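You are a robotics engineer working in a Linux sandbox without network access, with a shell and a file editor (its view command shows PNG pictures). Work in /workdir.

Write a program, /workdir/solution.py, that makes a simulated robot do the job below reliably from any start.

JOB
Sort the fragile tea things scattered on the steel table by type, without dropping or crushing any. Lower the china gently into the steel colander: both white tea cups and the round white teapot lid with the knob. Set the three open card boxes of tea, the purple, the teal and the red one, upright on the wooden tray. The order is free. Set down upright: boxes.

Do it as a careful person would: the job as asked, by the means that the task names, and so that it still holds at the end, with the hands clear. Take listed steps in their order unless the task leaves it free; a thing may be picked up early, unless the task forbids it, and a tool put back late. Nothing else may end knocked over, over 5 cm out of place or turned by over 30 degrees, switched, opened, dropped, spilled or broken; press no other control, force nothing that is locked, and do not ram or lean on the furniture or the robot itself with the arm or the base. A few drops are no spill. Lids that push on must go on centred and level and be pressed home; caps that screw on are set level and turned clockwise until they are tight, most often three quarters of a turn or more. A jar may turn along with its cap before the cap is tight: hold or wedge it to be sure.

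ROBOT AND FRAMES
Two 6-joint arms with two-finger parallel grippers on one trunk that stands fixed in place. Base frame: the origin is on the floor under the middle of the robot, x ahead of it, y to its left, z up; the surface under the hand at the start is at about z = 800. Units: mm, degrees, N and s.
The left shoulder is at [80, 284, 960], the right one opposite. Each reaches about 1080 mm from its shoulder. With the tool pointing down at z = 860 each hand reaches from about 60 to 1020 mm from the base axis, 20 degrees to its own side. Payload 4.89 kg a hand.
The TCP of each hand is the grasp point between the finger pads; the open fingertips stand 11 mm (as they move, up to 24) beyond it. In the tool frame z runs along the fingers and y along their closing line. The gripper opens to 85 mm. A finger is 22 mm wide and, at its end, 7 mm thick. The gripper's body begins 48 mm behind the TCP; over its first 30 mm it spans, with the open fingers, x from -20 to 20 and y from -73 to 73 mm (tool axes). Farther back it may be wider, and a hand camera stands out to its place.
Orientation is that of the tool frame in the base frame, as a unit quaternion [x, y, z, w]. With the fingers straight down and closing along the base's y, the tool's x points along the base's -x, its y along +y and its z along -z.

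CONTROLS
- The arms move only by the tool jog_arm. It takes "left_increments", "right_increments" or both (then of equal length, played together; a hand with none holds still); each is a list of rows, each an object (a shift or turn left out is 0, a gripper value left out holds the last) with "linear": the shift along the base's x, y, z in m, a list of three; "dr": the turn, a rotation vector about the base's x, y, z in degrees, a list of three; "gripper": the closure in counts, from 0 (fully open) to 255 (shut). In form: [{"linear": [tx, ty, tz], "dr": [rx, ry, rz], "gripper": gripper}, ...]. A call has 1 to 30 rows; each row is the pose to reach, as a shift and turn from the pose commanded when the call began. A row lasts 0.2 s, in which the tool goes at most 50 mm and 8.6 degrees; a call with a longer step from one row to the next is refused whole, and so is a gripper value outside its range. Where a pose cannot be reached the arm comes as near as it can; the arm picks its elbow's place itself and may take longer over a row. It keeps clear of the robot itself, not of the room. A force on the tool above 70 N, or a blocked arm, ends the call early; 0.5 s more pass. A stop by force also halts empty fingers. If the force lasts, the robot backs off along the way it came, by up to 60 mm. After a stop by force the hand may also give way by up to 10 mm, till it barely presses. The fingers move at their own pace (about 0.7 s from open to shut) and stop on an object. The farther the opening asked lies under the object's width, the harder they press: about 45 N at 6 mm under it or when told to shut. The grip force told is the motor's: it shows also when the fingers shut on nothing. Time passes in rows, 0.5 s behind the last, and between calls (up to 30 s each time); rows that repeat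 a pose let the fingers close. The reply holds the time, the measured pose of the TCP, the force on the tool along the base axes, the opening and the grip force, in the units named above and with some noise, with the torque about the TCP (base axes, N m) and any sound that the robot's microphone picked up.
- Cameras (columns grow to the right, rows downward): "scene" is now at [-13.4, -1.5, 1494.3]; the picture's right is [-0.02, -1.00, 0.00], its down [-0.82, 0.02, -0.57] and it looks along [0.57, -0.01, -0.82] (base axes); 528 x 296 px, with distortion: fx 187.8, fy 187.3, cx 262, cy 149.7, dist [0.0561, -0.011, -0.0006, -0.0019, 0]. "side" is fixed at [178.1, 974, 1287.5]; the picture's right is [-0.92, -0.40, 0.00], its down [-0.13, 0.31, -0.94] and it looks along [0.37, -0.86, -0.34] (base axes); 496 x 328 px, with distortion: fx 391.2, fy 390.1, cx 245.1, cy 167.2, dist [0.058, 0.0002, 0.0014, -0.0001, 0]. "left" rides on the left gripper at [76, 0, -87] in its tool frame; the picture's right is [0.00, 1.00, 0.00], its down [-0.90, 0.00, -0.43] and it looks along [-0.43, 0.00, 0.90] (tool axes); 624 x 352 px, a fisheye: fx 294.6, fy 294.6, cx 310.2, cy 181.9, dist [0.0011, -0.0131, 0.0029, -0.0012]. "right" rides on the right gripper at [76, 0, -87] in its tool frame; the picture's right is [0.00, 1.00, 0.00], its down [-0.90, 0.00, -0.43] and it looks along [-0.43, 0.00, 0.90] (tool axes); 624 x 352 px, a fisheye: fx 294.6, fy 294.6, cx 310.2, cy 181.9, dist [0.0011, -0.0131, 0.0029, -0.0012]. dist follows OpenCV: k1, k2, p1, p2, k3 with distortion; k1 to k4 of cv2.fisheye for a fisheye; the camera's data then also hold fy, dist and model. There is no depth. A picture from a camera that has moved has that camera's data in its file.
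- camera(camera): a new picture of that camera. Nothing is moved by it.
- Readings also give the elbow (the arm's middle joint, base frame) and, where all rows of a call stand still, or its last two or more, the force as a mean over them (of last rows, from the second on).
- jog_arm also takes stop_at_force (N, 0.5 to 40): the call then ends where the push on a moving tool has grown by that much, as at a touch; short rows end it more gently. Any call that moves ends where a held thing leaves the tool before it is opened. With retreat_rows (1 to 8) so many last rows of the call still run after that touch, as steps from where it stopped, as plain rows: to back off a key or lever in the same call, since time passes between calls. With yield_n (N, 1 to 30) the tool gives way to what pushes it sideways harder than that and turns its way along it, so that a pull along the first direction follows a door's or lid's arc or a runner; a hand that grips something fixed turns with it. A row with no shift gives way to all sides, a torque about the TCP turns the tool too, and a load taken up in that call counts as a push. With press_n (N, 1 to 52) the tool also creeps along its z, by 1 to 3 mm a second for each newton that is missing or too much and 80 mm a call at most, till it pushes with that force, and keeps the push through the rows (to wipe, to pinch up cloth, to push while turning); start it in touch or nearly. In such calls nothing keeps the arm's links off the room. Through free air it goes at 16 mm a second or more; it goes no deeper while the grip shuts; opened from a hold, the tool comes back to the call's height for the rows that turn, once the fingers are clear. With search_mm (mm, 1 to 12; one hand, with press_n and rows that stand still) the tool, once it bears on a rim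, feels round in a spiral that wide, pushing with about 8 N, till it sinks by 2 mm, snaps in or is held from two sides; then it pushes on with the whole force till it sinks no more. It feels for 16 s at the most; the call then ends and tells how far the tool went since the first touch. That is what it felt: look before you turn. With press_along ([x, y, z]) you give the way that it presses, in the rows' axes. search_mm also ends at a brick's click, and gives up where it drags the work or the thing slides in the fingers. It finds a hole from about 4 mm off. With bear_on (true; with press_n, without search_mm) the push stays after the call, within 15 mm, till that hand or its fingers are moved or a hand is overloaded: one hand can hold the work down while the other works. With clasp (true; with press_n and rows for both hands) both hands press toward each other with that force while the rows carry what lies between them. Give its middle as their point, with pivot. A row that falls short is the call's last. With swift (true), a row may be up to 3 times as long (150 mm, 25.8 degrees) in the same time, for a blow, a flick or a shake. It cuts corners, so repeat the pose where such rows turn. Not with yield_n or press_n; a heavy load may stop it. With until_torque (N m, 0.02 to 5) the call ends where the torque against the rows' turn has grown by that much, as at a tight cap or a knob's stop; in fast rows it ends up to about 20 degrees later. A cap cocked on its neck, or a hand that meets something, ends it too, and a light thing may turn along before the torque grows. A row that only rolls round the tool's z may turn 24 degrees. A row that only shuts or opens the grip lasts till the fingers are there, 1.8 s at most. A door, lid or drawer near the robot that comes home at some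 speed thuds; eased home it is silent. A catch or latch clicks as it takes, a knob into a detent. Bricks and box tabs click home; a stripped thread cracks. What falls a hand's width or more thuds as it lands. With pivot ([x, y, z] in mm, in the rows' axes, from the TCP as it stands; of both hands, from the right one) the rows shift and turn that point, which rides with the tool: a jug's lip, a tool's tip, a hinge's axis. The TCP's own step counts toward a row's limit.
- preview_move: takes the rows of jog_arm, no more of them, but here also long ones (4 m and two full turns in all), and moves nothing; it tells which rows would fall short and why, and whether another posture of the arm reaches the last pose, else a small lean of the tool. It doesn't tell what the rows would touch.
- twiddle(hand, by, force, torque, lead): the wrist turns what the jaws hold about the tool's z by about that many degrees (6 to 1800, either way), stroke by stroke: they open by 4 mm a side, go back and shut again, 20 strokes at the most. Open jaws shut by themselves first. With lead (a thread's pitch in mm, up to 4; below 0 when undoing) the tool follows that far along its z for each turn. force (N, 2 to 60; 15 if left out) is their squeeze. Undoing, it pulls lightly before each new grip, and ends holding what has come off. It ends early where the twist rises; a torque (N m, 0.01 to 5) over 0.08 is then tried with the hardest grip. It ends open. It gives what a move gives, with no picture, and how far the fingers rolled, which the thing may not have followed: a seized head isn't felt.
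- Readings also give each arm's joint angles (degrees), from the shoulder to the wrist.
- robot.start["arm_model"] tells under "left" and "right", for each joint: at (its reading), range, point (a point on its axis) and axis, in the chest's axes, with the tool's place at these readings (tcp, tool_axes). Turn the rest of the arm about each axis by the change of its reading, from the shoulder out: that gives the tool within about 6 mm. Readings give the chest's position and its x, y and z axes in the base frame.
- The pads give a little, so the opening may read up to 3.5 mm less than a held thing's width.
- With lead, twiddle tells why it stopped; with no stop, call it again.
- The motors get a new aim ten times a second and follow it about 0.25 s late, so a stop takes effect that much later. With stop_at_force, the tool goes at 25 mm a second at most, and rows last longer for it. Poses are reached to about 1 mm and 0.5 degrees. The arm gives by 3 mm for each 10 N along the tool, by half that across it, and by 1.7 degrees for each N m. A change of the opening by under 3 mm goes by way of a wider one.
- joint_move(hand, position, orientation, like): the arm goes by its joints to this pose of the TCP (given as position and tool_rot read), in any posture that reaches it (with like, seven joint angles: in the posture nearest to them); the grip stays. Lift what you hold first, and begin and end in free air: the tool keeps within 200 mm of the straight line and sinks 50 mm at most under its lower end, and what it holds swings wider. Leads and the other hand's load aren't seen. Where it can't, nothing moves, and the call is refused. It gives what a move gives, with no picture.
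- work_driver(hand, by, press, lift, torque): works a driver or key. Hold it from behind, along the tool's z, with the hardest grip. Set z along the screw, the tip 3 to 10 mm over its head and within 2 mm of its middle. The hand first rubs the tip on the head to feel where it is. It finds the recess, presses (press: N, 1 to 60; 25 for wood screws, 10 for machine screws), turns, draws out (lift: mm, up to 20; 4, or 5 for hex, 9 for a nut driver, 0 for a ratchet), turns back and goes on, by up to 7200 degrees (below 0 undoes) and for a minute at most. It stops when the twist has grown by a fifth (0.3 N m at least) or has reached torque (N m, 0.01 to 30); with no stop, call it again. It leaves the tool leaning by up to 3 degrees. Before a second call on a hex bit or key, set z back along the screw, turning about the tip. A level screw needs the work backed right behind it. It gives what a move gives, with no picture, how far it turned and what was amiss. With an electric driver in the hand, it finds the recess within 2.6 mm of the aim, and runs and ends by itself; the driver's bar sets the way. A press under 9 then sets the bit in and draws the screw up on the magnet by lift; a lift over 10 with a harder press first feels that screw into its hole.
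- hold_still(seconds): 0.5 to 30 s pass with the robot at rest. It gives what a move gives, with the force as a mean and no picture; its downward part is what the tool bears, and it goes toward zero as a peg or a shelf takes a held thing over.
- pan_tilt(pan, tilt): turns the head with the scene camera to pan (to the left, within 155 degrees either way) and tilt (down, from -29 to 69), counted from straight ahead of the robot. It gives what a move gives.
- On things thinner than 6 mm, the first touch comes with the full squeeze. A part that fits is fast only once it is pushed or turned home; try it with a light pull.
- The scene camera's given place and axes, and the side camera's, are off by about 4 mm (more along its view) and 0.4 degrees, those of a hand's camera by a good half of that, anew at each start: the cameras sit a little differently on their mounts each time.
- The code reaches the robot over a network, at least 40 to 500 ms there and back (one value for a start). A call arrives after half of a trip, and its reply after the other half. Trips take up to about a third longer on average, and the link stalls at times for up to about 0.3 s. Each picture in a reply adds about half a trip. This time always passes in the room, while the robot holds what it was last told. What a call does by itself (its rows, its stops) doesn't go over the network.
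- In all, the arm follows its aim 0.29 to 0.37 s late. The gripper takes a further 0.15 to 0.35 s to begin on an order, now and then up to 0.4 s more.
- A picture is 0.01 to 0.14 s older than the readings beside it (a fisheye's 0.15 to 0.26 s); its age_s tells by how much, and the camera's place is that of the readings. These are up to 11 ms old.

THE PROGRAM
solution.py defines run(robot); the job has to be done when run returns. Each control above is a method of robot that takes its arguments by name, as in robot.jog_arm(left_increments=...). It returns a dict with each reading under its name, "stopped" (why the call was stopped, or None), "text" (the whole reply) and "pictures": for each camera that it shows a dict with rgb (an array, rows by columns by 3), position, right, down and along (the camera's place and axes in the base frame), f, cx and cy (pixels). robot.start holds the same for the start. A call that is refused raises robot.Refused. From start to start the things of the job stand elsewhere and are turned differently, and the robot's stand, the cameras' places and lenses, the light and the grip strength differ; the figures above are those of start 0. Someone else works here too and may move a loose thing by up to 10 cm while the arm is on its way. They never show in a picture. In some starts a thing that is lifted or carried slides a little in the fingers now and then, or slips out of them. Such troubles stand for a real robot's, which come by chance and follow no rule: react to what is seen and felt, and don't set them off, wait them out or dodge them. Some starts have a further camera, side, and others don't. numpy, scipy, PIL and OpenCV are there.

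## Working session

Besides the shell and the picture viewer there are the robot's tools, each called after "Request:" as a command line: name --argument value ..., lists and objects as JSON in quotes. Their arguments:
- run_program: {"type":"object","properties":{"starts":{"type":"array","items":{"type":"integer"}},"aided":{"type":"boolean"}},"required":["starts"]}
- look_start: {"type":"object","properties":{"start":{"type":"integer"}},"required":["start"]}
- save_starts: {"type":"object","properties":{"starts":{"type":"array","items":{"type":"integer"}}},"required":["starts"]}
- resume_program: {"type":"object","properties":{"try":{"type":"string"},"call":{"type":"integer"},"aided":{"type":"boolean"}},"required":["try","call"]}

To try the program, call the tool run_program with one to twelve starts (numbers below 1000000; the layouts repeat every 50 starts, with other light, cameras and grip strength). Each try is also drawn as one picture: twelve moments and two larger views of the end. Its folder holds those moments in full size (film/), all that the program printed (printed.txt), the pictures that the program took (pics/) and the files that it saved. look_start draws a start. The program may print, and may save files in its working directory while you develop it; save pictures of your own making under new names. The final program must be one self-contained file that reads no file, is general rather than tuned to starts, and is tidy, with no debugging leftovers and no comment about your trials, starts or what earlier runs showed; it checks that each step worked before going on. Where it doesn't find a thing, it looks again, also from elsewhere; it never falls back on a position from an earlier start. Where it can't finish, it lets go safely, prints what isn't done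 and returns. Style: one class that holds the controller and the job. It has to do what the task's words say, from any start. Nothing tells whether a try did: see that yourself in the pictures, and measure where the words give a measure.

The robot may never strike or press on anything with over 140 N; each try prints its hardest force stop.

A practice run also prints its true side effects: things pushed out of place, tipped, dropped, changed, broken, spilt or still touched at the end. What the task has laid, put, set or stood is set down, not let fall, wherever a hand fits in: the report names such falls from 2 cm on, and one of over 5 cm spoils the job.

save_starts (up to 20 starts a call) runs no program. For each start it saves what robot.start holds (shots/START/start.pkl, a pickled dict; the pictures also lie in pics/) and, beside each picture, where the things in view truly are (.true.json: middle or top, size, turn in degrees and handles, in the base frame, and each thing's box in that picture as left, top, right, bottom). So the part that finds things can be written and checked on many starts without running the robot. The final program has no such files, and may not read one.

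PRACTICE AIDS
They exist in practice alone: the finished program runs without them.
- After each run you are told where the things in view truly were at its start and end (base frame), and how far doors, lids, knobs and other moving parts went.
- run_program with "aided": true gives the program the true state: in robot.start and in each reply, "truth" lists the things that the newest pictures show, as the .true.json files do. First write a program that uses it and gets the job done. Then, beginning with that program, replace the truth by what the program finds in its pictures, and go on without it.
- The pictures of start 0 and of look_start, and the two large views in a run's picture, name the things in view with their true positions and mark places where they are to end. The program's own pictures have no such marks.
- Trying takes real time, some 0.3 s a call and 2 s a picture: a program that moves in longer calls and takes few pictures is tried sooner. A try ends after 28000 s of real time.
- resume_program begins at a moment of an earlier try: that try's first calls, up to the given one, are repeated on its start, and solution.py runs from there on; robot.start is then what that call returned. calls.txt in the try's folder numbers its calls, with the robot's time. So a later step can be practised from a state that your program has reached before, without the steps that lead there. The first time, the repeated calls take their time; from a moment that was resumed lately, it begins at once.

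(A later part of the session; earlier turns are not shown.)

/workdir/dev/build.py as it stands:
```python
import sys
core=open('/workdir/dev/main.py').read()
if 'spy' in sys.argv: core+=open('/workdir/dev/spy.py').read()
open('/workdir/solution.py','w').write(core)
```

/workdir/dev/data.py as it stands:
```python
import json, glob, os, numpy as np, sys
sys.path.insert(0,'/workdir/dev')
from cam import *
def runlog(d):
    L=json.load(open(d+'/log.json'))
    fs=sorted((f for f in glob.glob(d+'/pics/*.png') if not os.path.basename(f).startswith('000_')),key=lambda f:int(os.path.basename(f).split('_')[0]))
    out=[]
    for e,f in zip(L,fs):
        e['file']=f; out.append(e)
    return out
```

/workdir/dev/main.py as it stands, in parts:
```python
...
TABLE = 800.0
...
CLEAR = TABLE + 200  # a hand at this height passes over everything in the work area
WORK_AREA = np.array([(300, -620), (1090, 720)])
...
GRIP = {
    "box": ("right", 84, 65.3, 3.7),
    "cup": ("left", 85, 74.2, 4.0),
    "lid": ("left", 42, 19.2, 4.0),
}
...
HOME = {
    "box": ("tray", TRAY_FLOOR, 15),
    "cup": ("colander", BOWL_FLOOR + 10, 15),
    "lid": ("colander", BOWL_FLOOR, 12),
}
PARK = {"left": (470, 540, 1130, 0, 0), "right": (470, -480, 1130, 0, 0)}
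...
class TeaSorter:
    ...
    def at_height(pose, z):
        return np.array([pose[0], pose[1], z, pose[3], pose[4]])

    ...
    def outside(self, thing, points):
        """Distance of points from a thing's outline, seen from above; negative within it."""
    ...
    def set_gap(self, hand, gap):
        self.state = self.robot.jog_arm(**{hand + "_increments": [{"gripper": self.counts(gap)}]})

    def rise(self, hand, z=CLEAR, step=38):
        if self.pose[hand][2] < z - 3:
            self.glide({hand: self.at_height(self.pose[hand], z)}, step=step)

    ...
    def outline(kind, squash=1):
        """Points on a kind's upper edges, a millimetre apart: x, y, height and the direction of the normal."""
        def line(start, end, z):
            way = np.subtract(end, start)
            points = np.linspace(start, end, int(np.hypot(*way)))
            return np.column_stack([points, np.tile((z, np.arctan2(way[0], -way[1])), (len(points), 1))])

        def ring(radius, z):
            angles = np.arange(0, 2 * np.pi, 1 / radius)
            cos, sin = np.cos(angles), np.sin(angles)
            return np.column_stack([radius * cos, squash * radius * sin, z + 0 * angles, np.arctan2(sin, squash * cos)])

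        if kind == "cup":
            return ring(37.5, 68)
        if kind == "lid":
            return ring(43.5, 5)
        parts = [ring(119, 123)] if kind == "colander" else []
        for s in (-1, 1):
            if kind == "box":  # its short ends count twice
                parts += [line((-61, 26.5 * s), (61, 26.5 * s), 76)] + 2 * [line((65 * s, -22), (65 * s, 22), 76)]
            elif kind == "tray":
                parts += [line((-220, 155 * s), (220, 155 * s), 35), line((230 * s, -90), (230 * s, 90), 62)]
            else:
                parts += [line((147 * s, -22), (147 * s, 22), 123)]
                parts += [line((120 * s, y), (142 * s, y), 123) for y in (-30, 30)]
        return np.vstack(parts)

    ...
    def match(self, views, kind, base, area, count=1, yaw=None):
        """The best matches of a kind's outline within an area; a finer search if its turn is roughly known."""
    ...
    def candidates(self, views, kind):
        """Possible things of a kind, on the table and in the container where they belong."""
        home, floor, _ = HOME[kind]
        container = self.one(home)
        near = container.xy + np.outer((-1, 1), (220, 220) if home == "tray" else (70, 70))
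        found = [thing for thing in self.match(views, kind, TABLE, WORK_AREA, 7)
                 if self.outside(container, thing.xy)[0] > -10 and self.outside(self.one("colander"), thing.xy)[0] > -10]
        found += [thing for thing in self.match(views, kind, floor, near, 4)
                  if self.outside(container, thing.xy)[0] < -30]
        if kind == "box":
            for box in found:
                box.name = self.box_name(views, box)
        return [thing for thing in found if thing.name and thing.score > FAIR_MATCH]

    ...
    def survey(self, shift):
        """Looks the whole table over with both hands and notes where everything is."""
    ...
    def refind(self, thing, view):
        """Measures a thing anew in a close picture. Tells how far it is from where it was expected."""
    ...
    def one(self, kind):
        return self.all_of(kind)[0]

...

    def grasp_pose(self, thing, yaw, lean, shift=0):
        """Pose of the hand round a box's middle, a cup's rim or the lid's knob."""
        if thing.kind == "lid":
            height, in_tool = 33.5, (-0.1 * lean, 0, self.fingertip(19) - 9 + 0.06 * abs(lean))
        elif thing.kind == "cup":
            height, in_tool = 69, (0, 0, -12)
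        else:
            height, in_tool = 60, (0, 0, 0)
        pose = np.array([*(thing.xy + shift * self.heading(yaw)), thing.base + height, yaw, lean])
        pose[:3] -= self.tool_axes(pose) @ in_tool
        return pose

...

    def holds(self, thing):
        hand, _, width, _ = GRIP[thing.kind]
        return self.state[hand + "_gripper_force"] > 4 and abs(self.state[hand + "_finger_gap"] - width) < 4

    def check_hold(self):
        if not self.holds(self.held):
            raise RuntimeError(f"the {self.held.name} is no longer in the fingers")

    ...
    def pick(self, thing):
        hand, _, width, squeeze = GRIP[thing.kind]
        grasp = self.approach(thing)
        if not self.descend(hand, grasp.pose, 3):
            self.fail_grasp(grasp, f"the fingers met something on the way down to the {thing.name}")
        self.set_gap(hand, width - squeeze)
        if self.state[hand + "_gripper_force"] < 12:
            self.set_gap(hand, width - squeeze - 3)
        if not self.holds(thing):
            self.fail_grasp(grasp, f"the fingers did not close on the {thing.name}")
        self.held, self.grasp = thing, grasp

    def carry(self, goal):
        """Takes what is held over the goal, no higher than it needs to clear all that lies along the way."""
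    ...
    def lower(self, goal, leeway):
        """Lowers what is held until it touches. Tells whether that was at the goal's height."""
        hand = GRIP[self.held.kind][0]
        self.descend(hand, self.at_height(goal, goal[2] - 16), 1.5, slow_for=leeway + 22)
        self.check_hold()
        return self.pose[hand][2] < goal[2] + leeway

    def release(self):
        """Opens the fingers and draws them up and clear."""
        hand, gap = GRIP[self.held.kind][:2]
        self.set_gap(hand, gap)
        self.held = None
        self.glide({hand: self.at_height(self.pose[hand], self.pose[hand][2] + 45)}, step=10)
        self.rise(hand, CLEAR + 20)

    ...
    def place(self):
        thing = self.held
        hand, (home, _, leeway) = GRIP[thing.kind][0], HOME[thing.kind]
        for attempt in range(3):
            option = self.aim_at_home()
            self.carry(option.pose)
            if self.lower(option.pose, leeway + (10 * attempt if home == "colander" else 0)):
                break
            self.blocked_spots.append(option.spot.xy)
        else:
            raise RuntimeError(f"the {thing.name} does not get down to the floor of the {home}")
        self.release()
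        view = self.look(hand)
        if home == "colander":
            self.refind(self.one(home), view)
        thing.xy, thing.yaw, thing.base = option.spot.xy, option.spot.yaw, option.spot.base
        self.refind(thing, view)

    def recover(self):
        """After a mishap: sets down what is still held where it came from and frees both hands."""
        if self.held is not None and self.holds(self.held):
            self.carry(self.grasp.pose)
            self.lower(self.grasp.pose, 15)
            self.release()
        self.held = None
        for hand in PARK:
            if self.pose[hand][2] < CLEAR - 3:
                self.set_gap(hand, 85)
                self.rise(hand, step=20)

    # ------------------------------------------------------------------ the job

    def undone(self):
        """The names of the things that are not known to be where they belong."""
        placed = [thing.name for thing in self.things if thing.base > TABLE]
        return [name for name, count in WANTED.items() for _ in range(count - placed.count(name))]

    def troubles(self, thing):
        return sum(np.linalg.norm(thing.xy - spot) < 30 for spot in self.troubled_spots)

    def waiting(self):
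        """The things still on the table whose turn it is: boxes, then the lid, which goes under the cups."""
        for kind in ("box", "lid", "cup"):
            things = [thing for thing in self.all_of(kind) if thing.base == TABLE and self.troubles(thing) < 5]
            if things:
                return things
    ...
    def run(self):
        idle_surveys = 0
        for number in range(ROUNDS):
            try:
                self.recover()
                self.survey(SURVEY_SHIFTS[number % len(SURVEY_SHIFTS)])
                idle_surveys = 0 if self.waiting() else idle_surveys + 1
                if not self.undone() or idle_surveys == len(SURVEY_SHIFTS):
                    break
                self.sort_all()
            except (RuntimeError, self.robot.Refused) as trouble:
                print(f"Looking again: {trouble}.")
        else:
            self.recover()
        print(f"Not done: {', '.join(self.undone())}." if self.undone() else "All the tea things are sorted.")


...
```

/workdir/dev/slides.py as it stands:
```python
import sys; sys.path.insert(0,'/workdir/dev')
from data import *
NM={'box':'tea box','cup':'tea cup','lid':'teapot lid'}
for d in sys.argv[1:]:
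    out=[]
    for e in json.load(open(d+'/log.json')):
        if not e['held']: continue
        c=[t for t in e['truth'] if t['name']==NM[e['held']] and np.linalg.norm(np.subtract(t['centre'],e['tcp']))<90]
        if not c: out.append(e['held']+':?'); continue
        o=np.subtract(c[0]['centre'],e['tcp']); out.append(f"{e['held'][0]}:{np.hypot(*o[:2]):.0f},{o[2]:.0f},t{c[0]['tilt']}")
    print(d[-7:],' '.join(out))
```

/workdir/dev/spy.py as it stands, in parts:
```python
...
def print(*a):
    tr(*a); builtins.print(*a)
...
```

View /workdir/start0/pics/000_side.png

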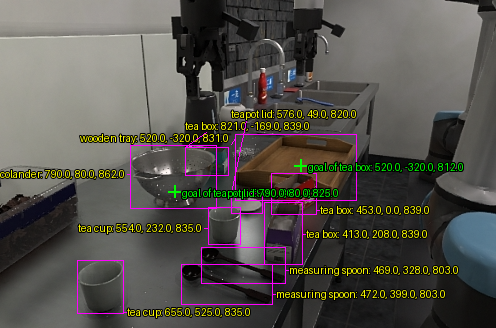

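View /workdir/runs/010_start61/film.png

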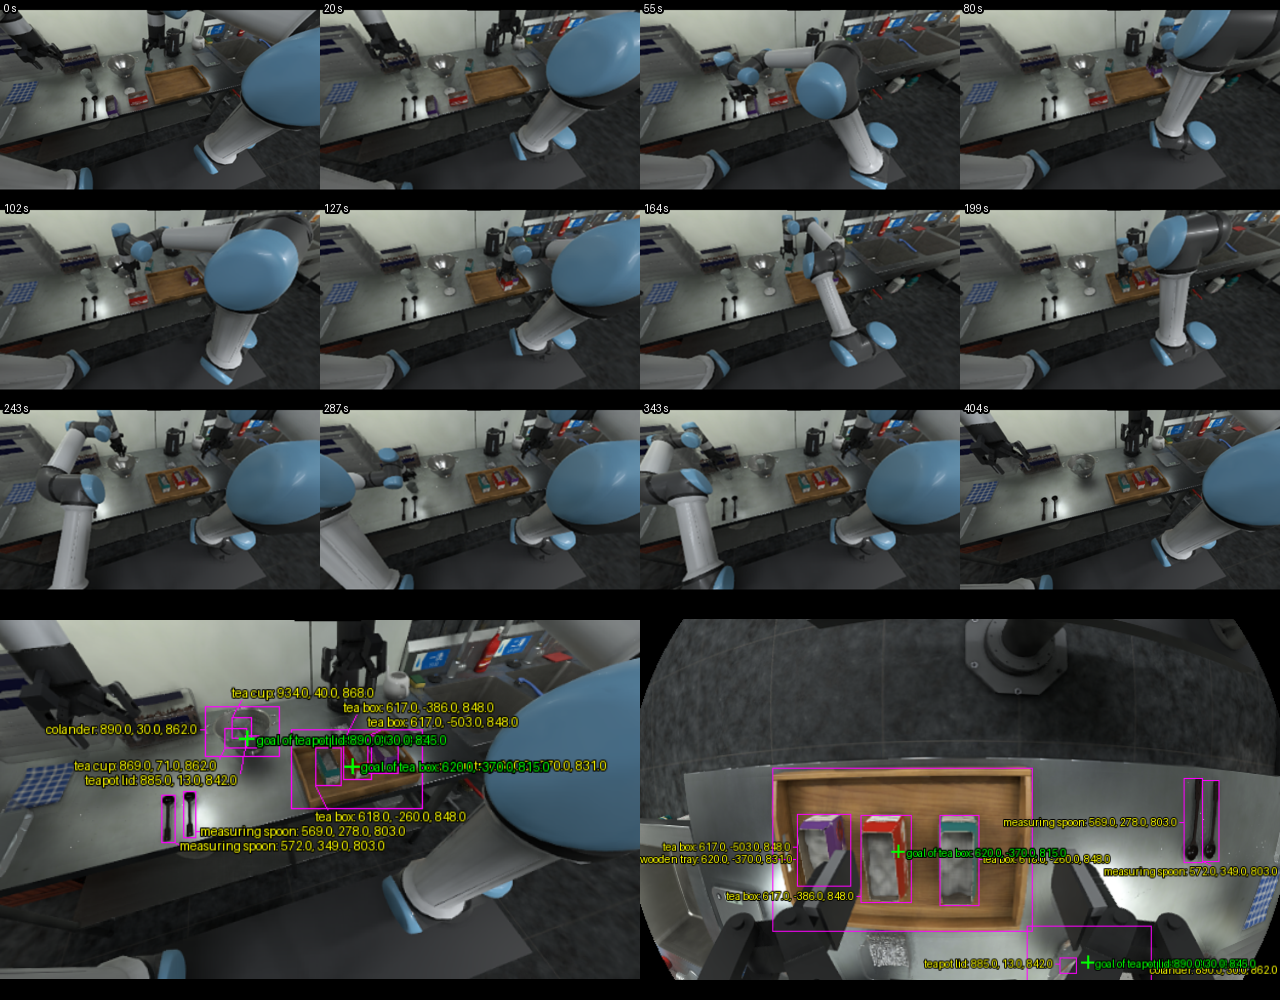

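```bash
cd /workdir && cat runs/010_start61/printed.txt | head -30; grep -c . runs/010_start61/calls.txt; tail -3 runs/010_start61/calls.txt | cut -c1-200; python3 dev/slides.py runs/009* runs/010*
```

```text
All the tea things are sorted.
124
122 402.7 s jog_arm
123 403.2 s camera
124 404.0 s camera
start56 b:2,-21,t0 b:0,-20,t0 b:2,-20,t0 l:1,-29,t0 c:4,-24,t0 c:4,-22,t0
start57 b:1,-21,t0 b:5,-21,t0 b:5,-22,t0 b:4,-22,t0 b:3,-22,t0 l:2,-29,t0 c:3,-22,t0 c:0,-22,t0
start58 b:3,-20,t0 b:4,-21,t0 b:1,-23,t0 l:3,-30,t0 c:6,-24,t0 c:1,-23,t0
start59 b:3,-23,t0 b:5,-20,t0 b:5,-20,t0 b:1,-21,t0 l:1,-28,t0 c:1,-22,t0 c:3,-23,t0
start61 b:2,-22,t0 b:0,-21,t0 b:3,-22,t0 l:3,-28,t0 c:4,-23,t0 c:0,-24,t0
start62 b:1,-22,t0 b:1,-21,t0 b:0,-23,t0 l:3,-27,t0 c:1,-23,t0 c:1,-22,t0
start63 b:1,-22,t0 b:4,-21,t0 b:4,-23,t0 l:1,-30,t0 c:2,-22,t0 c:4,-23,t0
start64 b:1,-22,t0 b:3,-21,t0 b:2,-22,t0 l:0,-28,t0 c:1,-23,t0 c:1,-22,t0
start65 b:1,-23,t0 b:5,-23,t0 b:4,-22,t0 l:1,-29,t0 c:6,-24,t0 c:1,-22,t0
start69 b:6,-20,t0 b:1,-23,t0 b:2,-22,t0 l:2,-29,t0 c:1,-23,t0 c:2,-23,t0
```

```bash
cd /workdir && for d in runs/009* runs/010*; do echo -n "${d: -7} "; grep 'set_gap<pick' $d/trace.txt | sed -E 's/.*gap ([0-9.]+) g ([0-9.-]+).*/\1:\2/' | tr '\n' ' '; echo; done; grep -h 'set_gap<release' runs/010*/trace.txt | sed -E 's/.* g ([0-9.-]+).*/\1/' | sort -n | tail -2; sed -n 14,34p runs/010_start61/trace.txt | cut -c1-220
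```

```text
start56 65.1:13.3 65.1:14.3 65.5:14.2 19.6:14.3 73.5:10.9 73.5:21.6 74.5:14.8 
start57 65.1:9.4 65.0:15.0 65.1:9.2 65.1:14.9 65.5:9.4 65.0:16.2 19.6:9.8 19.6:15.8 73.3:7.0 73.3:15.6 72.3:5.1 72.3:12.5 
start58 65.3:10.7 64.7:16.7 64.9:10.4 64.8:17.6 65.4:10.3 65.2:16.3 19.4:10.9 19.4:22.6 74.0:8.3 74.0:16.2 73.7:8.4 73.7:16.2 
start59 65.2:11.8 64.5:22.3 65.3:12.4 65.2:14.8 19.7:14.2 72.1:4.7 72.1:17.2 71.9:5.2 71.9:16.8 
start61 65.7:13.0 65.0:11.9 64.8:19.0 65.2:11.4 64.8:19.4 19.6:12.0 72.1:6.5 72.1:15.3 72.5:5.5 72.5:18.1 
start62 65.6:14.6 65.3:16.7 64.8:17.9 19.4:21.8 74.1:17.5 73.2:14.8 
start63 65.0:12.3 65.2:13.8 65.3:11.6 64.8:19.6 19.8:12.2 72.7:8.1 72.7:16.0 74.2:12.0 
start64 65.9:12.5 65.1:10.3 64.7:16.6 65.1:9.7 65.2:16.7 19.4:10.3 19.4:21.7 72.1:6.2 72.1:12.5 74.0:9.3 74.0:16.8 
start65 64.9:12.4 65.6:11.8 64.9:23.6 65.2:12.5 19.9:15.7 73.7:9.1 73.7:21.5 74.4:12.0 
start69 64.5:15.6 65.3:15.7 65.4:15.9 19.5:16.1 72.0:5.8 72.0:18.9 72.5:9.7 72.5:20.2 
0.1
0.3
REFIND purple box [511. 155.] 0.0 by 1.0 score 0.43  err 2 z 800 tilt 0
GRASP purple box [511. 155. 860.   0.   0.] gap 84 shift 0 room 36.6
  #18 60.1 descend<pick r [510.6, 154.6, 860.5] F[1.0, 0.8, 0.2] gap 85.1 g 0.0 q 78.0,41.1   [('tea box', [509.0, 154.0, 839.0], 1.0, 0)]
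  #19 62.1 set_gap<pick r [510.6, 154.5, 860.9] F[0.1, -0.5, 0.7] gap 65.7 g 13.0 q 78.0,41.6   [('tea box', [509.0, 155.0, 839.0], 1.0, 0)]
  #20 65.2 glide<rise<carry<aim_at_home<place r [510.7, 154.6, 959.4] F[0.5, 0.7, -0.8] gap 65.7 g 12.3 q 71.3,41.6   [('tea box', [509.0, 155.0, 938.0], 1.0, 0)]
  #21 72.1 glide<carry<aim_at_home<place r [512.8, -367.2, 959.5] F[0.9, 0.3, -1.3] gap 65.7 g 12.3 q 119.2,-10.1   [('tea box', [511.0, -367.0, 938.0], 1.0, 0)]
REFIND tray [ 617. -373.] 90.0 by 8.6 score 0.39  err 4 z 800 tilt 0
  #23 80.2 glide<carry<place r [615.6, -503.2, 960.4] F[0.3, -0.3, -1.7] gap 65.7 g 12.2 q 103.3,-22.0   [('tea box', [614.0, -503.0, 938.0], 1.0, 0)]
  #24 86.9 descend<lower<place r [618.8, -503.2, 870.1] F[0.3, -0.1, -0.4] gap 65.7 g 11.8 q 109.1,-21.9 stopped in row 23 (right hand): touch  [('tea box', [617.0, -503.0, 848.0], 1.0, 0)]
LOWERED purple box 1.1 [ 617. -503.  869.    0.    0.] True
  #25 88.8 set_gap<release<place r [618.7, -503.2, 870.1] F[0.4, -0.1, -0.7] gap 84.0 g 0.1 q 109.2,-21.9   [('tea box', [617.0, -503.0, 848.0], 1.0, 0)]
  #26 91.8 glide<release<place r [618.5, -502.6, 915.3] F[-0.3, -0.3, -0.5] gap 84.0 g 0.0 q 106.3,-21.8   [('tea box', [617.0, -503.0, 848.0], 1.0, 0)]
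  #27 94.4 glide<rise<release<place r [617.9, -501.3, 1020.3] F[-0.2, 0.5, -0.7] gap 84.0 g 0.1 q 97.3,-21.7   
REFIND purple box [ 622. -502.] 0.0 by 5.1 score 0.43  err 5 z 809 tilt 0
  #29 101.5 glide<travel<approach<pick r [532.8, -28.3, 1009.5] F[-0.6, -0.3, 0.7] gap 84.0 g 0.0 q 90.0,115.2   
REFIND red box [528. -26.] 90.0 by 4.5 score 0.47  err 4 z 800 tilt 0
  #31 108.0 descend<approach<pick r [528.6, -26.2, 924.0] F[-0.1, 0.6, -0.3] gap 84.0 g 0.1 q 97.6,117.2   
REFIND red box [528. -31.] 90.0 by 5.0 score 0.46  err 2 z 800 tilt 0
GRASP red box [528. -31. 860. -90.   0.] gap 84 shift 0 room 28.1
  #33 113.4 descend<pick r [527.7, -30.4, 859.4] F[0.7, -0.9, 0.2] gap 84.0 g 0.0 q 102.2,116.9   [('tea box', [530.0, -30.0, 839.0], -90.0, 0)]
  #34 116.1 set_gap<pick r [527.8, -30.3, 859.8] F[-0.5, 0.7, 2.1] gap 65.0 g 11.9 q 102.1,116.9   [('tea box', [528.0, -30.0, 839.0], -89.0, 0)]
```

```bash
cd /workdir && cp dev/main.py dev/main_v1.py && python3 - <<'EOF'
p='dev/main.py'; s=open(p).read()
def rep(a,b):
    global s
    assert s.count(a)==1,(s.count(a),a)
    s=s.replace(a,b)
rep('''        parts = [ring(119, 123)] if kind == "colander" else []''','''        parts = [ring(120, 122), ring(111, 122)] if kind == "colander" else []''')
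rep('''                parts += [line((147 * s, -22), (147 * s, 22), 123)]
                parts += [line((120 * s, y), (142 * s, y), 123) for y in (-30, 30)]''','''                parts += [line((147 * s, -22), (147 * s, 22), 122)]
                parts += [line((120 * s, y), (142 * s, y), 122) for y in (-30, 30)]''')
rep('''        found = [thing for thing in self.match(views, kind, TABLE, WORK_AREA, 7)
                 if self.outside(container, thing.xy)[0] > -10 and self.outside(self.one("colander"), thing.xy)[0] > -10]
        found += [thing for thing in self.match(views, kind, floor, near, 4)
                  if self.outside(container, thing.xy)[0] < -30]
''','''        found = [thing for thing in self.match(views, kind, TABLE, WORK_AREA, 7)
                 if all(self.outside(other, thing.xy)[0] > -10 for other in (container, self.one("colander")))]
        found += [thing for thing in self.match(views, kind, floor, near, 4) if self.at_home(thing)]
''')
rep('''    def grasp_pose(self, thing''','''    def at_home(self, thing):
        return self.outside(self.one(HOME[thing.kind][0]), thing.xy)[0] < -30

    def grasp_pose(self, thing''')
rep('''    def holds(self, thing):
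        hand, _, width, _ = GRIP[thing.kind]
        return self.state[hand + "_gripper_force"] > 4 and abs(self.state[hand + "_finger_gap"] - width) < 4

    def check_hold(self):
        if not self.holds(self.held):
''','''    def holding(self):
        return self.held is not None and self.state[GRIP[self.held.kind][0] + "_gripper_force"] > 1.5

    def check_hold(self):
        if not self.holding():
''')
rep('''        if not self.holds(thing):
            self.fail_grasp''','''        if self.state[hand + "_gripper_force"] < 4 or abs(self.state[hand + "_finger_gap"] - width) > 4:
            self.fail_grasp''')
rep('''        self.refind(thing, view)

    def recover(self):
        """After a mishap: sets down what is still held where it came from and frees both hands."""
        if self.held is not None and self.holds(self.held):
            self.carry(self.grasp.pose)
            self.lower(self.grasp.pose, 15)
            self.release()
        self.held = None
        for hand in PARK:
            if self.pose[hand][2] < CLEAR - 3:
                self.set_gap(hand, 85)
                self.rise(hand, step=20)
''','''        self.refind(thing, view)
        if not self.at_home(thing):
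            thing.base = TABLE
            raise RuntimeError(f"the {thing.name} has not come to rest within the {home}")

    def free_hands(self, put_back):
        """Sets down what is still held, where it came from or else right below, and lifts both hands."""
        if self.holding():
            below = self.at_height(self.pose[GRIP[self.held.kind][0]], self.grasp.pose[2])
            if put_back:
                self.carry(self.grasp.pose)
            self.lower(self.grasp.pose if put_back else below, 15)
            self.release()
        self.held = None
        for hand in PARK:
            if self.pose[hand][2] < CLEAR - 3:
                self.set_gap(hand, 85)
                self.rise(hand, step=20)

    def recover(self):
        """Gets both hands empty and clear after a mishap. Tells whether that worked."""
        for put_back in (True, True, False):
            try:
                self.free_hands(put_back)
                return True
            except (RuntimeError, self.robot.Refused) as trouble:
                print(f"While freeing the hands: {trouble}.")
        return False
''')
rep('''                self.recover()
                self.survey(''','''                self.survey(''')
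rep('''                print(f"Looking again: {trouble}.")
        else:
            self.recover()
''','''                print(f"Looking again: {trouble}.")
                if not self.recover():
                    break
''')
open(p,'w').write(s)
EOF
awk 'length>120{print FILENAME": "FNR": "length}' dev/main.py; python3 -m pyflakes dev/main.py 2>&1 | head; python3 dev/build.py spy; cd dev && python3 offline.py ../runs/010_start61 | cut -c1-330
```

```text
python3.13: No module named pyflakes
start61 tray [ 624. -368.] 90 b800 s0.55; colander [891.  28.] 90 b800 s0.39; lid [648.  18.] 0 b800 s0.56; cup [734. 284.] 0 b800 s0.49; cup [920. 334.] 0 b800 s0.42; purple box [510. 154.] 0 b800 s0.39; red box [532. -28.] 92 b800 s0.39; teal box [ 876. -204.] 156 b800 s0.34 ['purple box', 'teal box', 'red box', 'lid', 'cup', 
    lid [650.  18. 849.   0.  10.] 55 [881.  10. 871. 150.  10.] 11.3 10
    cup [ 739.  286.  858. -160.   25.] 83 [ 942.   33.  890. -170.   25.] 11.3 10
    cup [ 925.  336.  858. -160.   25.] 68 [ 942.   33.  890. -170.   25.] 11.3 10
    purple box [510. 154. 860.   0.   0.] 35 [ 624. -498.  869.    0.    0.] 30.6 10
    red box [532. -28. 860. -88.   0.] 25 [ 624. -498.  869.    0.    0.] 30.6 10
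    teal box [ 887. -209.  860.  -24.    0.] 10 [ 636. -498.  869.    0.    0.] 30.6 10
1.4886350631713867
start61 tray [ 620. -368.] 90 b800 s0.54; colander [891.  28.] 90 b800 s0.35; red box [ 622. -386.] 0 b809 s0.44; teal box [ 622. -262.] 0 b809 s0.43; purple box [ 622. -502.] 0 b809 s0.40; cup [939.  38.] 30 b832 s0.33 ['lid', 'cup'] 16.0
```

Request:
run_program --starts '[100,101,102,103,104,105,110,116,117,118]' --aided true

```text
start 100: the program ran to its end; ended at 327 s after 119 calls; force stops 0; side effects: none; picture: runs/011_start100/film.png
truly, at the start (base frame, mm): tea box middle [413.0, 208.0, 839.0], turned 98.0 degrees; wooden tray middle [520.0, -320.0, 831.0], turned -90.0 degrees; tea box middle [821.0, -169.0, 839.0], turned -167.0 degrees; tea box middle [453.0, 0.0, 839.0], turned -105.0 degrees; tea cup middle [655.0, 525.0, 835.0], turned -146.0 degrees; colander middle [790.0, 80.0, 862.0], turned -90.0 degrees; tea cup middle [554.0, 232.0, 835.0], turned 40.0 degrees; teapot lid middle [576.0, 49.0, 820.0], turned 103.0 degrees; measuring spoon middle [470.0, 328.0, 803.0], turned 0.0 degrees; measuring spoon middle [473.0, 399.0, 803.0], turned 0.0 degrees
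truly, at the end (base frame, mm): tea box middle [517.0, -209.0, 848.0], turned -180.0 degrees; wooden tray middle [520.0, -320.0, 831.0], turned -90.0 degrees; tea box middle [515.0, -448.0, 848.0], turned 180.0 degrees; tea box middle [523.0, -329.0, 848.0], turned -180.0 degrees; tea cup middle [767.0, 120.0, 862.0], turned -47.0 degrees; colander middle [790.0, 79.0, 862.0], turned -90.0 degrees; tea cup middle [833.0, 88.0, 866.0], turned 39.0 degrees; teapot lid middle [780.0, 61.0, 842.0], turned 105.0 degrees; measuring spoon middle [470.0, 328.0, 803.0], turned 0.0 degrees; measuring spoon middle [473.0, 399.0, 803.0], turned 0.0 degrees
truly, parts that move: front handle of the herb box turns from 0 (shut) to 95 (open) degrees: 0 at the start, 0 to 0 on the way, 0 at the end; front handle of the second large storage box turns from 0 (shut) to 95 (open) degrees: 0 at the start, 0 to 0 on the way, 0 at the end; front handle of the first large storage box turns from 0 (shut) to 95 (open) degrees: 0 at the start, 0 to 0 on the way, 0 at the end; kettle lid turns from 0 (shut) to 82 (open) degrees: -0 at the start, -0 to -0 on the way, -0 at the end; kettle switch turns from 0 (shut) to 14 (open) degrees: 0 at the start, 0 to 0 on the way, 0 at the end; kitchen scale tare button slides from 0 (shut) to 2 (open) mm: -0 at the start, -0 to -0 on the way, -0 at the end
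All the tea things are sorted.

start 101: the program ran to its end; ended at 365 s after 120 calls; force stops 0; side effects: none; picture: runs/011_start101/film.png
truly, at the start (base frame, mm): tea box middle [563.0, 229.0, 839.0], turned 18.0 degrees; wooden tray middle [620.0, -270.0, 831.0], turned -90.0 degrees; tea box middle [889.0, -146.0, 839.0], turned 83.0 degrees; tea box middle [546.0, 55.0, 839.0], turned -164.0 degrees; tea cup middle [893.0, 585.0, 835.0], turned 123.0 degrees; colander middle [890.0, 130.0, 862.0], turned -90.0 degrees; tea cup middle [720.0, 353.0, 835.0], turned -10.0 degrees; teapot lid middle [691.0, 49.0, 820.0], turned 75.0 degrees; measuring spoon middle [570.0, 378.0, 803.0], turned 0.0 degrees; measuring spoon middle [573.0, 449.0, 803.0], turned 0.0 degrees
truly, at the end (base frame, mm): tea box middle [609.0, -163.0, 848.0], turned -1.0 degrees; wooden tray middle [620.0, -270.0, 831.0], turned -90.0 degrees; tea box middle [619.0, -282.0, 848.0], turned 0.0 degrees; tea box middle [613.0, -402.0, 848.0], turned -180.0 degrees; tea cup middle [861.0, 164.0, 865.0], turned -147.0 degrees; colander middle [890.0, 130.0, 862.0], turned -90.0 degrees; tea cup middle [934.0, 139.0, 867.0], turned -19.0 degrees; teapot lid middle [884.0, 110.0, 842.0], turned 175.0 degrees; measuring spoon middle [570.0, 378.0, 803.0], turned 0.0 degrees
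truly, parts that move: front handle of the herb box turns from 0 (shut) to 95 (open) degrees: 0 at the start, 0 to 0 on the way, 0 at the end; kettle lid turns from 0 (shut) to 82 (open) degrees: -0 at the start, -0 to -0 on the way, -0 at the end; kettle switch turns from 0 (shut) to 14 (open) degrees: 0 at the start, 0 to 0 on the way, 0 at the end; kitchen scale tare button slides from 0 (shut) to 2 (open) mm: -0 at the start, -0 to -0 on the way, -0 at the end; front handle of the first large storage box turns from 0 (shut) to 95 (open) degrees: 0 at the start, 0 to 0 on the way, 0 at the end; front handle of the second large storage box turns from 0 (shut) to 95 (open) degrees: 0 at the start, 0 to 0 on the way, 0 at the end
All the tea things are sorted.

start 102: the program ran to its end; ended at 734 s after 261 calls; force stops 0; side effects: none; picture: runs/011_start102/film.png
truly, at the start (base frame, mm): tea box middle [456.0, 219.0, 839.0], turned -6.0 degrees; wooden tray middle [570.0, -320.0, 831.0], turned -90.0 degrees; tea box middle [818.0, -241.0, 839.0], turned -1.0 degrees; tea box middle [479.0, 5.0, 839.0], turned -149.0 degrees; tea cup middle [750.0, 322.0, 835.0], turned 8.0 degrees; colander middle [867.0, -6.0, 862.0], turned 92.0 degrees; tea cup middle [596.0, 233.0, 835.0], turned -173.0 degrees; teapot lid middle [636.0, 87.0, 820.0], turned -153.0 degrees; measuring spoon middle [520.0, 328.0, 803.0], turned 0.0 degrees; measuring spoon middle [523.0, 399.0, 803.0], turned 0.0 degrees
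truly, at the end (base frame, mm): tea box middle [553.0, -200.0, 848.0], turned 0.0 degrees; wooden tray middle [570.0, -320.0, 831.0], turned -90.0 degrees; tea box middle [546.0, -449.0, 848.0], turned 2.0 degrees; tea box middle [559.0, -318.0, 848.0], turned -180.0 degrees; tea cup middle [902.0, -3.0, 857.0], turned -9.0 degrees; colander middle [867.0, -6.0, 862.0], turned 92.0 degrees; tea cup middle [831.0, -6.0, 858.0], turned -170.0 degrees; teapot lid middle [635.0, 89.0, 820.0], turned -154.0 degrees; measuring spoon middle [520.0, 328.0, 803.0], turned 0.0 degrees; rock sugar tub middle [800.0, -360.0, 835.0], turned -87.0 degrees; measuring spoon middle [523.0, 399.0, 803.0], turned 0.0 degrees
truly, parts that move: front handle of the herb box turns from 0 (shut) to 95 (open) degrees: 0 at the start, 0 to 0 on the way, 0 at the end; front handle of the second large storage box turns from 0 (shut) to 95 (open) degrees: 0 at the start, 0 to 0 on the way, 0 at the end; front handle of the first large storage box turns from 0 (shut) to 95 (open) degrees: 0 at the start, 0 to 0 on the way, 0 at the end; kettle lid turns from 0 (shut) to 82 (open) degrees: -0 at the start, -0 to -0 on the way, -0 at the end; kettle switch turns from 0 (shut) to 14 (open) degrees: 0 at the start, 0 to 0 on the way, 0 at the end; kitchen scale tare button slides from 0 (shut) to 2 (open) mm: -0 at the start, -0 to -0 on the way, -0 at the end
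Looking again: no place for the lid is within reach.
Looking again: no place for the lid is within reach.
Looking again: no place for the lid is within reach.
Looking again: no place for the lid is within reach.
Looking again: no place for the lid is within reach.
Not done: lid.

start 103: the program ran to its end; ended at 324 s after 121 calls; force stops 0; side effects: none; picture: runs/011_start103/film.png
truly, at the start (base frame, mm): tea box middle [404.0, 207.0, 839.0], turned -91.0 degrees; wooden tray middle [502.0, -370.0, 831.0], turned 95.0 degrees; tea box middle [806.0, -183.0, 839.0], turned -110.0 degrees; tea box middle [430.0, 20.0, 839.0], turned -90.0 degrees; tea cup middle [687.0, 309.0, 835.0], turned 9.0 degrees; colander middle [814.0, 104.0, 862.0], turned -7.0 degrees; tea cup middle [521.0, 198.0, 835.0], turned 4.0 degrees; teapot lid middle [549.0, 35.0, 820.0], turned 32.0 degrees; measuring spoon middle [470.0, 328.0, 803.0], turned 0.0 degrees; measuring spoon middle [473.0, 399.0, 803.0], turned 0.0 degrees; rock sugar tub middle [750.0, -360.0, 835.0], turned -87.0 degrees
truly, at the end (base frame, mm): tea box middle [496.0, -365.0, 848.0], turned -174.0 degrees; wooden tray middle [502.0, -370.0, 831.0], turned 95.0 degrees; tea box middle [479.0, -245.0, 848.0], turned -174.0 degrees; tea box middle [506.0, -494.0, 848.0], turned -174.0 degrees; tea cup middle [784.0, 139.0, 869.0], turned 8.0 degrees; colander middle [814.0, 104.0, 862.0], turned -7.0 degrees; tea cup middle [858.0, 114.0, 866.0], turned 15.0 degrees; teapot lid middle [804.0, 87.0, 842.0], turned 33.0 degrees; measuring spoon middle [470.0, 328.0, 803.0], turned 0.0 degrees; measuring spoon middle [473.0, 399.0, 803.0], turned 0.0 degrees
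truly, parts that move: front handle of the herb box turns from 0 (shut) to 95 (open) degrees: 0 at the start, 0 to 0 on the way, 0 at the end; front handle of the second large storage box turns from 0 (shut) to 95 (open) degrees: 0 at the start, 0 to 0 on the way, 0 at the end; front handle of the first large storage box turns from 0 (shut) to 95 (open) degrees: 0 at the start, 0 to 0 on the way, 0 at the end; kettle lid turns from 0 (shut) to 82 (open) degrees: -0 at the start, -0 to -0 on the way, -0 at the end; kettle switch turns from 0 (shut) to 14 (open) degrees: 0 at the start, 0 to 0 on the way, 0 at the end; kitchen scale tare button slides from 0 (shut) to 2 (open) mm: -0 at the start, -0 to -0 on the way, -0 at the end
All the tea things are sorted.

start 104: the program ran to its end; ended at 403 s after 134 calls; force stops 0; side effects: none; picture: runs/011_start104/film.png
truly, at the start (base frame, mm): tea box middle [407.0, 187.0, 839.0], turned 30.0 degrees; wooden tray middle [520.0, -320.0, 831.0], turned -90.0 degrees; tea box middle [822.0, -209.0, 839.0], turned -176.0 degrees; tea box middle [393.0, 32.0, 839.0], turned 81.0 degrees; tea cup middle [701.0, 437.0, 835.0], turned -171.0 degrees; colander middle [790.0, 80.0, 862.0], turned -90.0 degrees; tea cup middle [593.0, 131.0, 835.0], turned -72.0 degrees; teapot lid middle [523.0, -20.0, 820.0], turned 87.0 degrees; measuring spoon middle [469.0, 328.0, 803.0], turned 0.0 degrees; measuring spoon middle [472.0, 399.0, 803.0], turned 0.0 degrees
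truly, at the end (base frame, mm): tea box middle [513.0, -323.0, 848.0], turned 0.0 degrees; wooden tray middle [520.0, -320.0, 831.0], turned -90.0 degrees; tea box middle [513.0, -445.0, 848.0], turned -179.0 degrees; tea box middle [518.0, -195.0, 848.0], turned 1.0 degrees; tea cup middle [761.0, 116.0, 868.0], turned -69.0 degrees; colander middle [790.0, 80.0, 862.0], turned -90.0 degrees; tea cup middle [834.0, 88.0, 866.0], turned -71.0 degrees; teapot lid middle [779.0, 62.0, 842.0], turned 94.0 degrees; rock sugar tub middle [750.0, -360.0, 835.0], turned -87.0 degrees; measuring spoon middle [469.0, 328.0, 803.0], turned 0.0 degrees; measuring spoon middle [472.0, 399.0, 803.0], turned 0.0 degrees
truly, parts that move: front handle of the herb box turns from 0 (shut) to 95 (open) degrees: 0 at the start, 0 to 0 on the way, 0 at the end; front handle of the second large storage box turns from 0 (shut) to 95 (open) degrees: 0 at the start, 0 to 0 on the way, 0 at the end; front handle of the first large storage box turns from 0 (shut) to 95 (open) degrees: 0 at the start, 0 to 0 on the way, 0 at the end; kettle lid turns from 0 (shut) to 82 (open) degrees: -0 at the start, -0 to -0 on the way, -0 at the end; kettle switch turns from 0 (shut) to 14 (open) degrees: 0 at the start, 0 to 0 on the way, 0 at the end; kitchen scale tare button slides from 0 (shut) to 2 (open) mm: -0 at the start, -0 to -0 on the way, -0 at the end
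Looking again: the lid is not seen where it was expected.
All the tea things are sorted.

start 105: the program ran to its end; ended at 328 s after 115 calls; force stops 0; side effects: none; picture: runs/011_start105/film.png
truly, at the start (base frame, mm): tea box middle [467.0, 181.0, 839.0], turned 4.0 degrees; wooden tray middle [570.0, -320.0, 831.0], turned -90.0 degrees; tea box middle [787.0, -210.0, 839.0], turned 84.0 degrees; tea box middle [438.0, 24.0, 839.0], turned 82.0 degrees; tea cup middle [840.0, 451.0, 835.0], turned 25.0 degrees; colander middle [867.0, 52.0, 862.0], turned -86.0 degrees; tea cup middle [638.0, 228.0, 835.0], turned -3.0 degrees; teapot lid middle [611.0, -9.0, 820.0], turned -167.0 degrees; measuring spoon middle [519.0, 328.0, 803.0], turned 0.0 degrees; measuring spoon middle [522.0, 399.0, 803.0], turned 0.0 degrees
truly, at the end (base frame, mm): tea box middle [558.0, -449.0, 848.0], turned 0.0 degrees; wooden tray middle [570.0, -320.0, 831.0], turned -90.0 degrees; tea box middle [561.0, -329.0, 848.0], turned 0.0 degrees; tea box middle [561.0, -198.0, 848.0], turned 0.0 degrees; tea cup middle [832.0, 82.0, 869.0], turned 25.0 degrees; colander middle [867.0, 52.0, 862.0], turned -86.0 degrees; tea cup middle [911.0, 61.0, 866.0], turned -4.0 degrees; teapot lid middle [858.0, 34.0, 842.0], turned -117.0 degrees; measuring spoon middle [519.0, 328.0, 803.0], turned 0.0 degrees; measuring spoon middle [522.0, 399.0, 803.0], turned 0.0 degrees
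truly, parts that move: front handle of the herb box turns from 0 (shut) to 95 (open) degrees: 0 at the start, 0 to 0 on the way, 0 at the end; front handle of the second large storage box turns from 0 (shut) to 95 (open) degrees: 0 at the start, 0 to 0 on the way, 0 at the end; front handle of the first large storage box turns from 0 (shut) to 95 (open) degrees: 0 at the start, 0 to 0 on the way, 0 at the end; kettle lid turns from 0 (shut) to 82 (open) degrees: -0 at the start, -0 to -0 on the way, -0 at the end; kettle switch turns from 0 (shut) to 14 (open) degrees: 0 at the start, 0 to 0 on the way, 0 at the end; kitchen scale tare button slides from 0 (shut) to 2 (open) mm: -0 at the start, -0 to -0 on the way, -0 at the end
All the tea things are sorted.

start 110: the program ran to its end; ended at 362 s after 124 calls; force stops 0; side effects: none; picture: runs/011_start110/film.png
truly, at the start (base frame, mm): tea box middle [476.0, 187.0, 839.0], turned 91.0 degrees; wooden tray middle [537.0, -355.0, 831.0], turned 81.0 degrees; tea box middle [817.0, -206.0, 839.0], turned -7.0 degrees; tea box middle [482.0, 29.0, 839.0], turned 86.0 degrees; tea cup middle [677.0, 537.0, 835.0], turned -78.0 degrees; colander middle [888.0, 25.0, 862.0], turned 85.0 degrees; tea cup middle [615.0, 232.0, 835.0], turned -71.0 degrees; teapot lid middle [584.0, 58.0, 820.0], turned 8.0 degrees; measuring spoon middle [519.0, 328.0, 803.0], turned 0.0 degrees; measuring spoon middle [522.0, 399.0, 803.0], turned 0.0 degrees
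truly, at the end (base frame, mm): tea box middle [511.0, -483.0, 848.0], turned 171.0 degrees; wooden tray middle [537.0, -355.0, 831.0], turned 81.0 degrees; tea box middle [529.0, -363.0, 848.0], turned -8.0 degrees; tea box middle [549.0, -235.0, 848.0], turned 171.0 degrees; tea cup middle [933.0, 31.0, 867.0], turned 162.0 degrees; colander middle [888.0, 25.0, 862.0], turned 85.0 degrees; tea cup middle [862.0, 63.0, 862.0], turned -129.0 degrees; teapot lid middle [881.0, 6.0, 842.0], turned 148.0 degrees; measuring spoon middle [519.0, 328.0, 803.0], turned 0.0 degrees; measuring spoon middle [522.0, 399.0, 803.0], turned 0.0 degrees
truly, parts that move: front handle of the herb box turns from 0 (shut) to 95 (open) degrees: 0 at the start, 0 to 0 on the way, 0 at the end; front handle of the second large storage box turns from 0 (shut) to 95 (open) degrees: 0 at the start, 0 to 0 on the way, 0 at the end; front handle of the first large storage box turns from 0 (shut) to 95 (open) degrees: 0 at the start, 0 to 0 on the way, 0 at the end; kettle lid turns from 0 (shut) to 82 (open) degrees: -0 at the start, -0 to -0 on the way, -0 at the end; kitchen scale tare button slides from 0 (shut) to 2 (open) mm: -0 at the start, -0 to -0 on the way, -0 at the end; kettle switch turns from 0 (shut) to 14 (open) degrees: 0 at the start, 0 to 0 on the way, 0 at the end
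All the tea things are sorted.

start 116: the program ran to its end; ended at 558 s after 196 calls; force stops 0; side effects: none; picture: runs/011_start116/film.png
truly, at the start (base frame, mm): tea box middle [480.0, 200.0, 839.0], turned -90.0 degrees; wooden tray middle [570.0, -320.0, 831.0], turned -90.0 degrees; tea box middle [864.0, -177.0, 839.0], turned -137.0 degrees; tea box middle [480.0, 38.0, 839.0], turned 136.0 degrees; tea cup middle [722.0, 292.0, 835.0], turned 68.0 degrees; colander middle [840.0, 80.0, 862.0], turned -90.0 degrees; tea cup middle [569.0, 226.0, 835.0], turned -91.0 degrees; teapot lid middle [634.0, 7.0, 820.0], turned 32.0 degrees; measuring spoon middle [519.0, 328.0, 803.0], turned 0.0 degrees; measuring spoon middle [522.0, 399.0, 803.0], turned 0.0 degrees
truly, at the end (base frame, mm): tea box middle [570.0, -446.0, 848.0], turned -180.0 degrees; wooden tray middle [570.0, -320.0, 831.0], turned -90.0 degrees; tea box middle [562.0, -214.0, 848.0], turned -179.0 degrees; tea box middle [570.0, -323.0, 848.0], turned 180.0 degrees; tea cup middle [836.0, 118.0, 862.0], turned -167.0 degrees; colander middle [860.0, 78.0, 862.0], turned -91.0 degrees; tea cup middle [904.0, 84.0, 867.0], turned -103.0 degrees; teapot lid middle [850.0, 60.0, 842.0], turned 26.0 degrees; measuring spoon middle [519.0, 328.0, 803.0], turned 0.0 degrees; rock sugar tub middle [800.0, -360.0, 835.0], turned -87.0 degrees; measuring spoon middle [522.0, 399.0, 803.0], turned 0.0 degrees
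truly, parts that move: front handle of the herb box turns from 0 (shut) to 95 (open) degrees: 0 at the start, 0 to 0 on the way, 0 at the end; front handle of the second large storage box turns from 0 (shut) to 95 (open) degrees: 0 at the start, 0 to 0 on the way, 0 at the end; front handle of the first large storage box turns from 0 (shut) to 95 (open) degrees: 0 at the start, 0 to 0 on the way, 0 at the end; kettle lid turns from 0 (shut) to 82 (open) degrees: -0 at the start, -0 to -0 on the way, -0 at the end; kitchen scale tare button slides from 0 (shut) to 2 (open) mm: -0 at the start, -0 to -0 on the way, -0 at the end; kettle switch turns from 0 (shut) to 14 (open) degrees: 0 at the start, 0 to 0 on the way, 0 at the end
Looking again: the lid is not seen where it was expected.
Looking again: the lid is not seen where it was expected.
Looking again: the lid is not seen where it was expected.
Looking again: the lid is not seen where it was expected.
All the tea things are sorted.

start 117: the program ran to its end; ended at 384 s after 123 calls; force stops 0; side effects: none; picture: runs/011_start117/film.png
truly, at the start (base frame, mm): tea box middle [589.0, 199.0, 839.0], turned 177.0 degrees; wooden tray middle [586.0, -424.0, 831.0], turned -81.0 degrees; tea box middle [873.0, -243.0, 839.0], turned -129.0 degrees; tea box middle [538.0, -10.0, 839.0], turned -105.0 degrees; tea cup middle [853.0, 468.0, 835.0], turned -49.0 degrees; colander middle [916.0, 35.0, 862.0], turned 91.0 degrees; tea cup middle [731.0, 143.0, 835.0], turned 63.0 degrees; teapot lid middle [711.0, 27.0, 820.0], turned -106.0 degrees; measuring spoon middle [570.0, 278.0, 803.0], turned 0.0 degrees; measuring spoon middle [573.0, 349.0, 803.0], turned 0.0 degrees
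truly, at the end (base frame, mm): tea box middle [565.0, -316.0, 848.0], turned -170.0 degrees; wooden tray middle [586.0, -424.0, 831.0], turned -81.0 degrees; tea box middle [598.0, -555.0, 848.0], turned -170.0 degrees; tea box middle [582.0, -433.0, 848.0], turned -171.0 degrees; tea cup middle [896.0, 74.0, 866.0], turned 92.0 degrees; colander middle [916.0, 35.0, 862.0], turned 91.0 degrees; tea cup middle [961.0, 45.0, 862.0], turned 61.0 degrees; teapot lid middle [908.0, 16.0, 842.0], turned -116.0 degrees; measuring spoon middle [570.0, 278.0, 803.0], turned 0.0 degrees; measuring spoon middle [573.0, 349.0, 803.0], turned 0.0 degrees
truly, parts that move: front handle of the second large storage box turns from 0 (shut) to 95 (open) degrees: 0 at the start, 0 to 0 on the way, 0 at the end; front handle of the herb box turns from 0 (shut) to 95 (open) degrees: 0 at the start, 0 to 0 on the way, 0 at the end; front handle of the first large storage box turns from 0 (shut) to 95 (open) degrees: 0 at the start, 0 to 0 on the way, 0 at the end; kettle lid turns from 0 (shut) to 82 (open) degrees: -0 at the start, -0 to -0 on the way, -0 at the end; kettle switch turns from 0 (shut) to 14 (open) degrees: 0 at the start, 0 to 0 on the way, 0 at the end; kitchen scale tare button slides from 0 (shut) to 2 (open) mm: -0 at the start, -0 to -0 on the way, -0 at the end
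All the tea things are sorted.

start 118: the program ran to its end; ended at 410 s after 139 calls; force stops 0; side effects: none; picture: runs/011_start118/film.png
truly, at the start (base frame, mm): tea box middle [480.0, 200.0, 839.0], turned -90.0 degrees; wooden tray middle [570.0, -320.0, 831.0], turned -90.0 degrees; tea box middle [823.0, -198.0, 839.0], turned 90.0 degrees; tea box middle [498.0, -32.0, 839.0], turned -7.0 degrees; tea cup middle [611.0, 510.0, 835.0], turned 95.0 degrees; colander middle [871.0, 75.0, 862.0], turned -15.0 degrees; tea cup middle [588.0, 189.0, 835.0], turned -89.0 degrees; teapot lid middle [577.0, 84.0, 820.0], turned -76.0 degrees; measuring spoon middle [519.0, 328.0, 803.0], turned 0.0 degrees
truly, at the end (base frame, mm): tea box middle [568.0, -332.0, 848.0], turned -179.0 degrees; wooden tray middle [570.0, -320.0, 831.0], turned -90.0 degrees; tea box middle [568.0, -451.0, 848.0], turned 1.0 degrees; tea box middle [564.0, -211.0, 848.0], turned 0.0 degrees; tea cup middle [915.0, 85.0, 868.0], turned -35.0 degrees; colander middle [871.0, 75.0, 862.0], turned -15.0 degrees; tea cup middle [833.0, 101.0, 868.0], turned 50.0 degrees; teapot lid middle [866.0, 56.0, 842.0], turned -37.0 degrees; measuring spoon middle [519.0, 328.0, 803.0], turned 0.0 degrees; rock sugar tub middle [800.0, -360.0, 835.0], turned -87.0 degrees; measuring spoon middle [522.0, 399.0, 803.0], turned 0.0 degrees
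truly, parts that move: front handle of the herb box turns from 0 (shut) to 95 (open) degrees: 0 at the start, 0 to 0 on the way, 0 at the end; front handle of the second large storage box turns from 0 (shut) to 95 (open) degrees: 0 at the start, 0 to 0 on the way, 0 at the end; front handle of the first large storage box turns from 0 (shut) to 95 (open) degrees: 0 at the start, 0 to 0 on the way, 0 at the end; kettle lid turns from 0 (shut) to 82 (open) degrees: -0 at the start, -0 to -0 on the way, -0 at the end; kettle switch turns from 0 (shut) to 14 (open) degrees: 0 at the start, 0 to 0 on the way, 0 at the end; kitchen scale tare button slides from 0 (shut) to 2 (open) mm: -0 at the start, -0 to -0 on the way, -0 at the end
Looking again: the fingers met something on the way down to the red box.
All the tea things are sorted.
```

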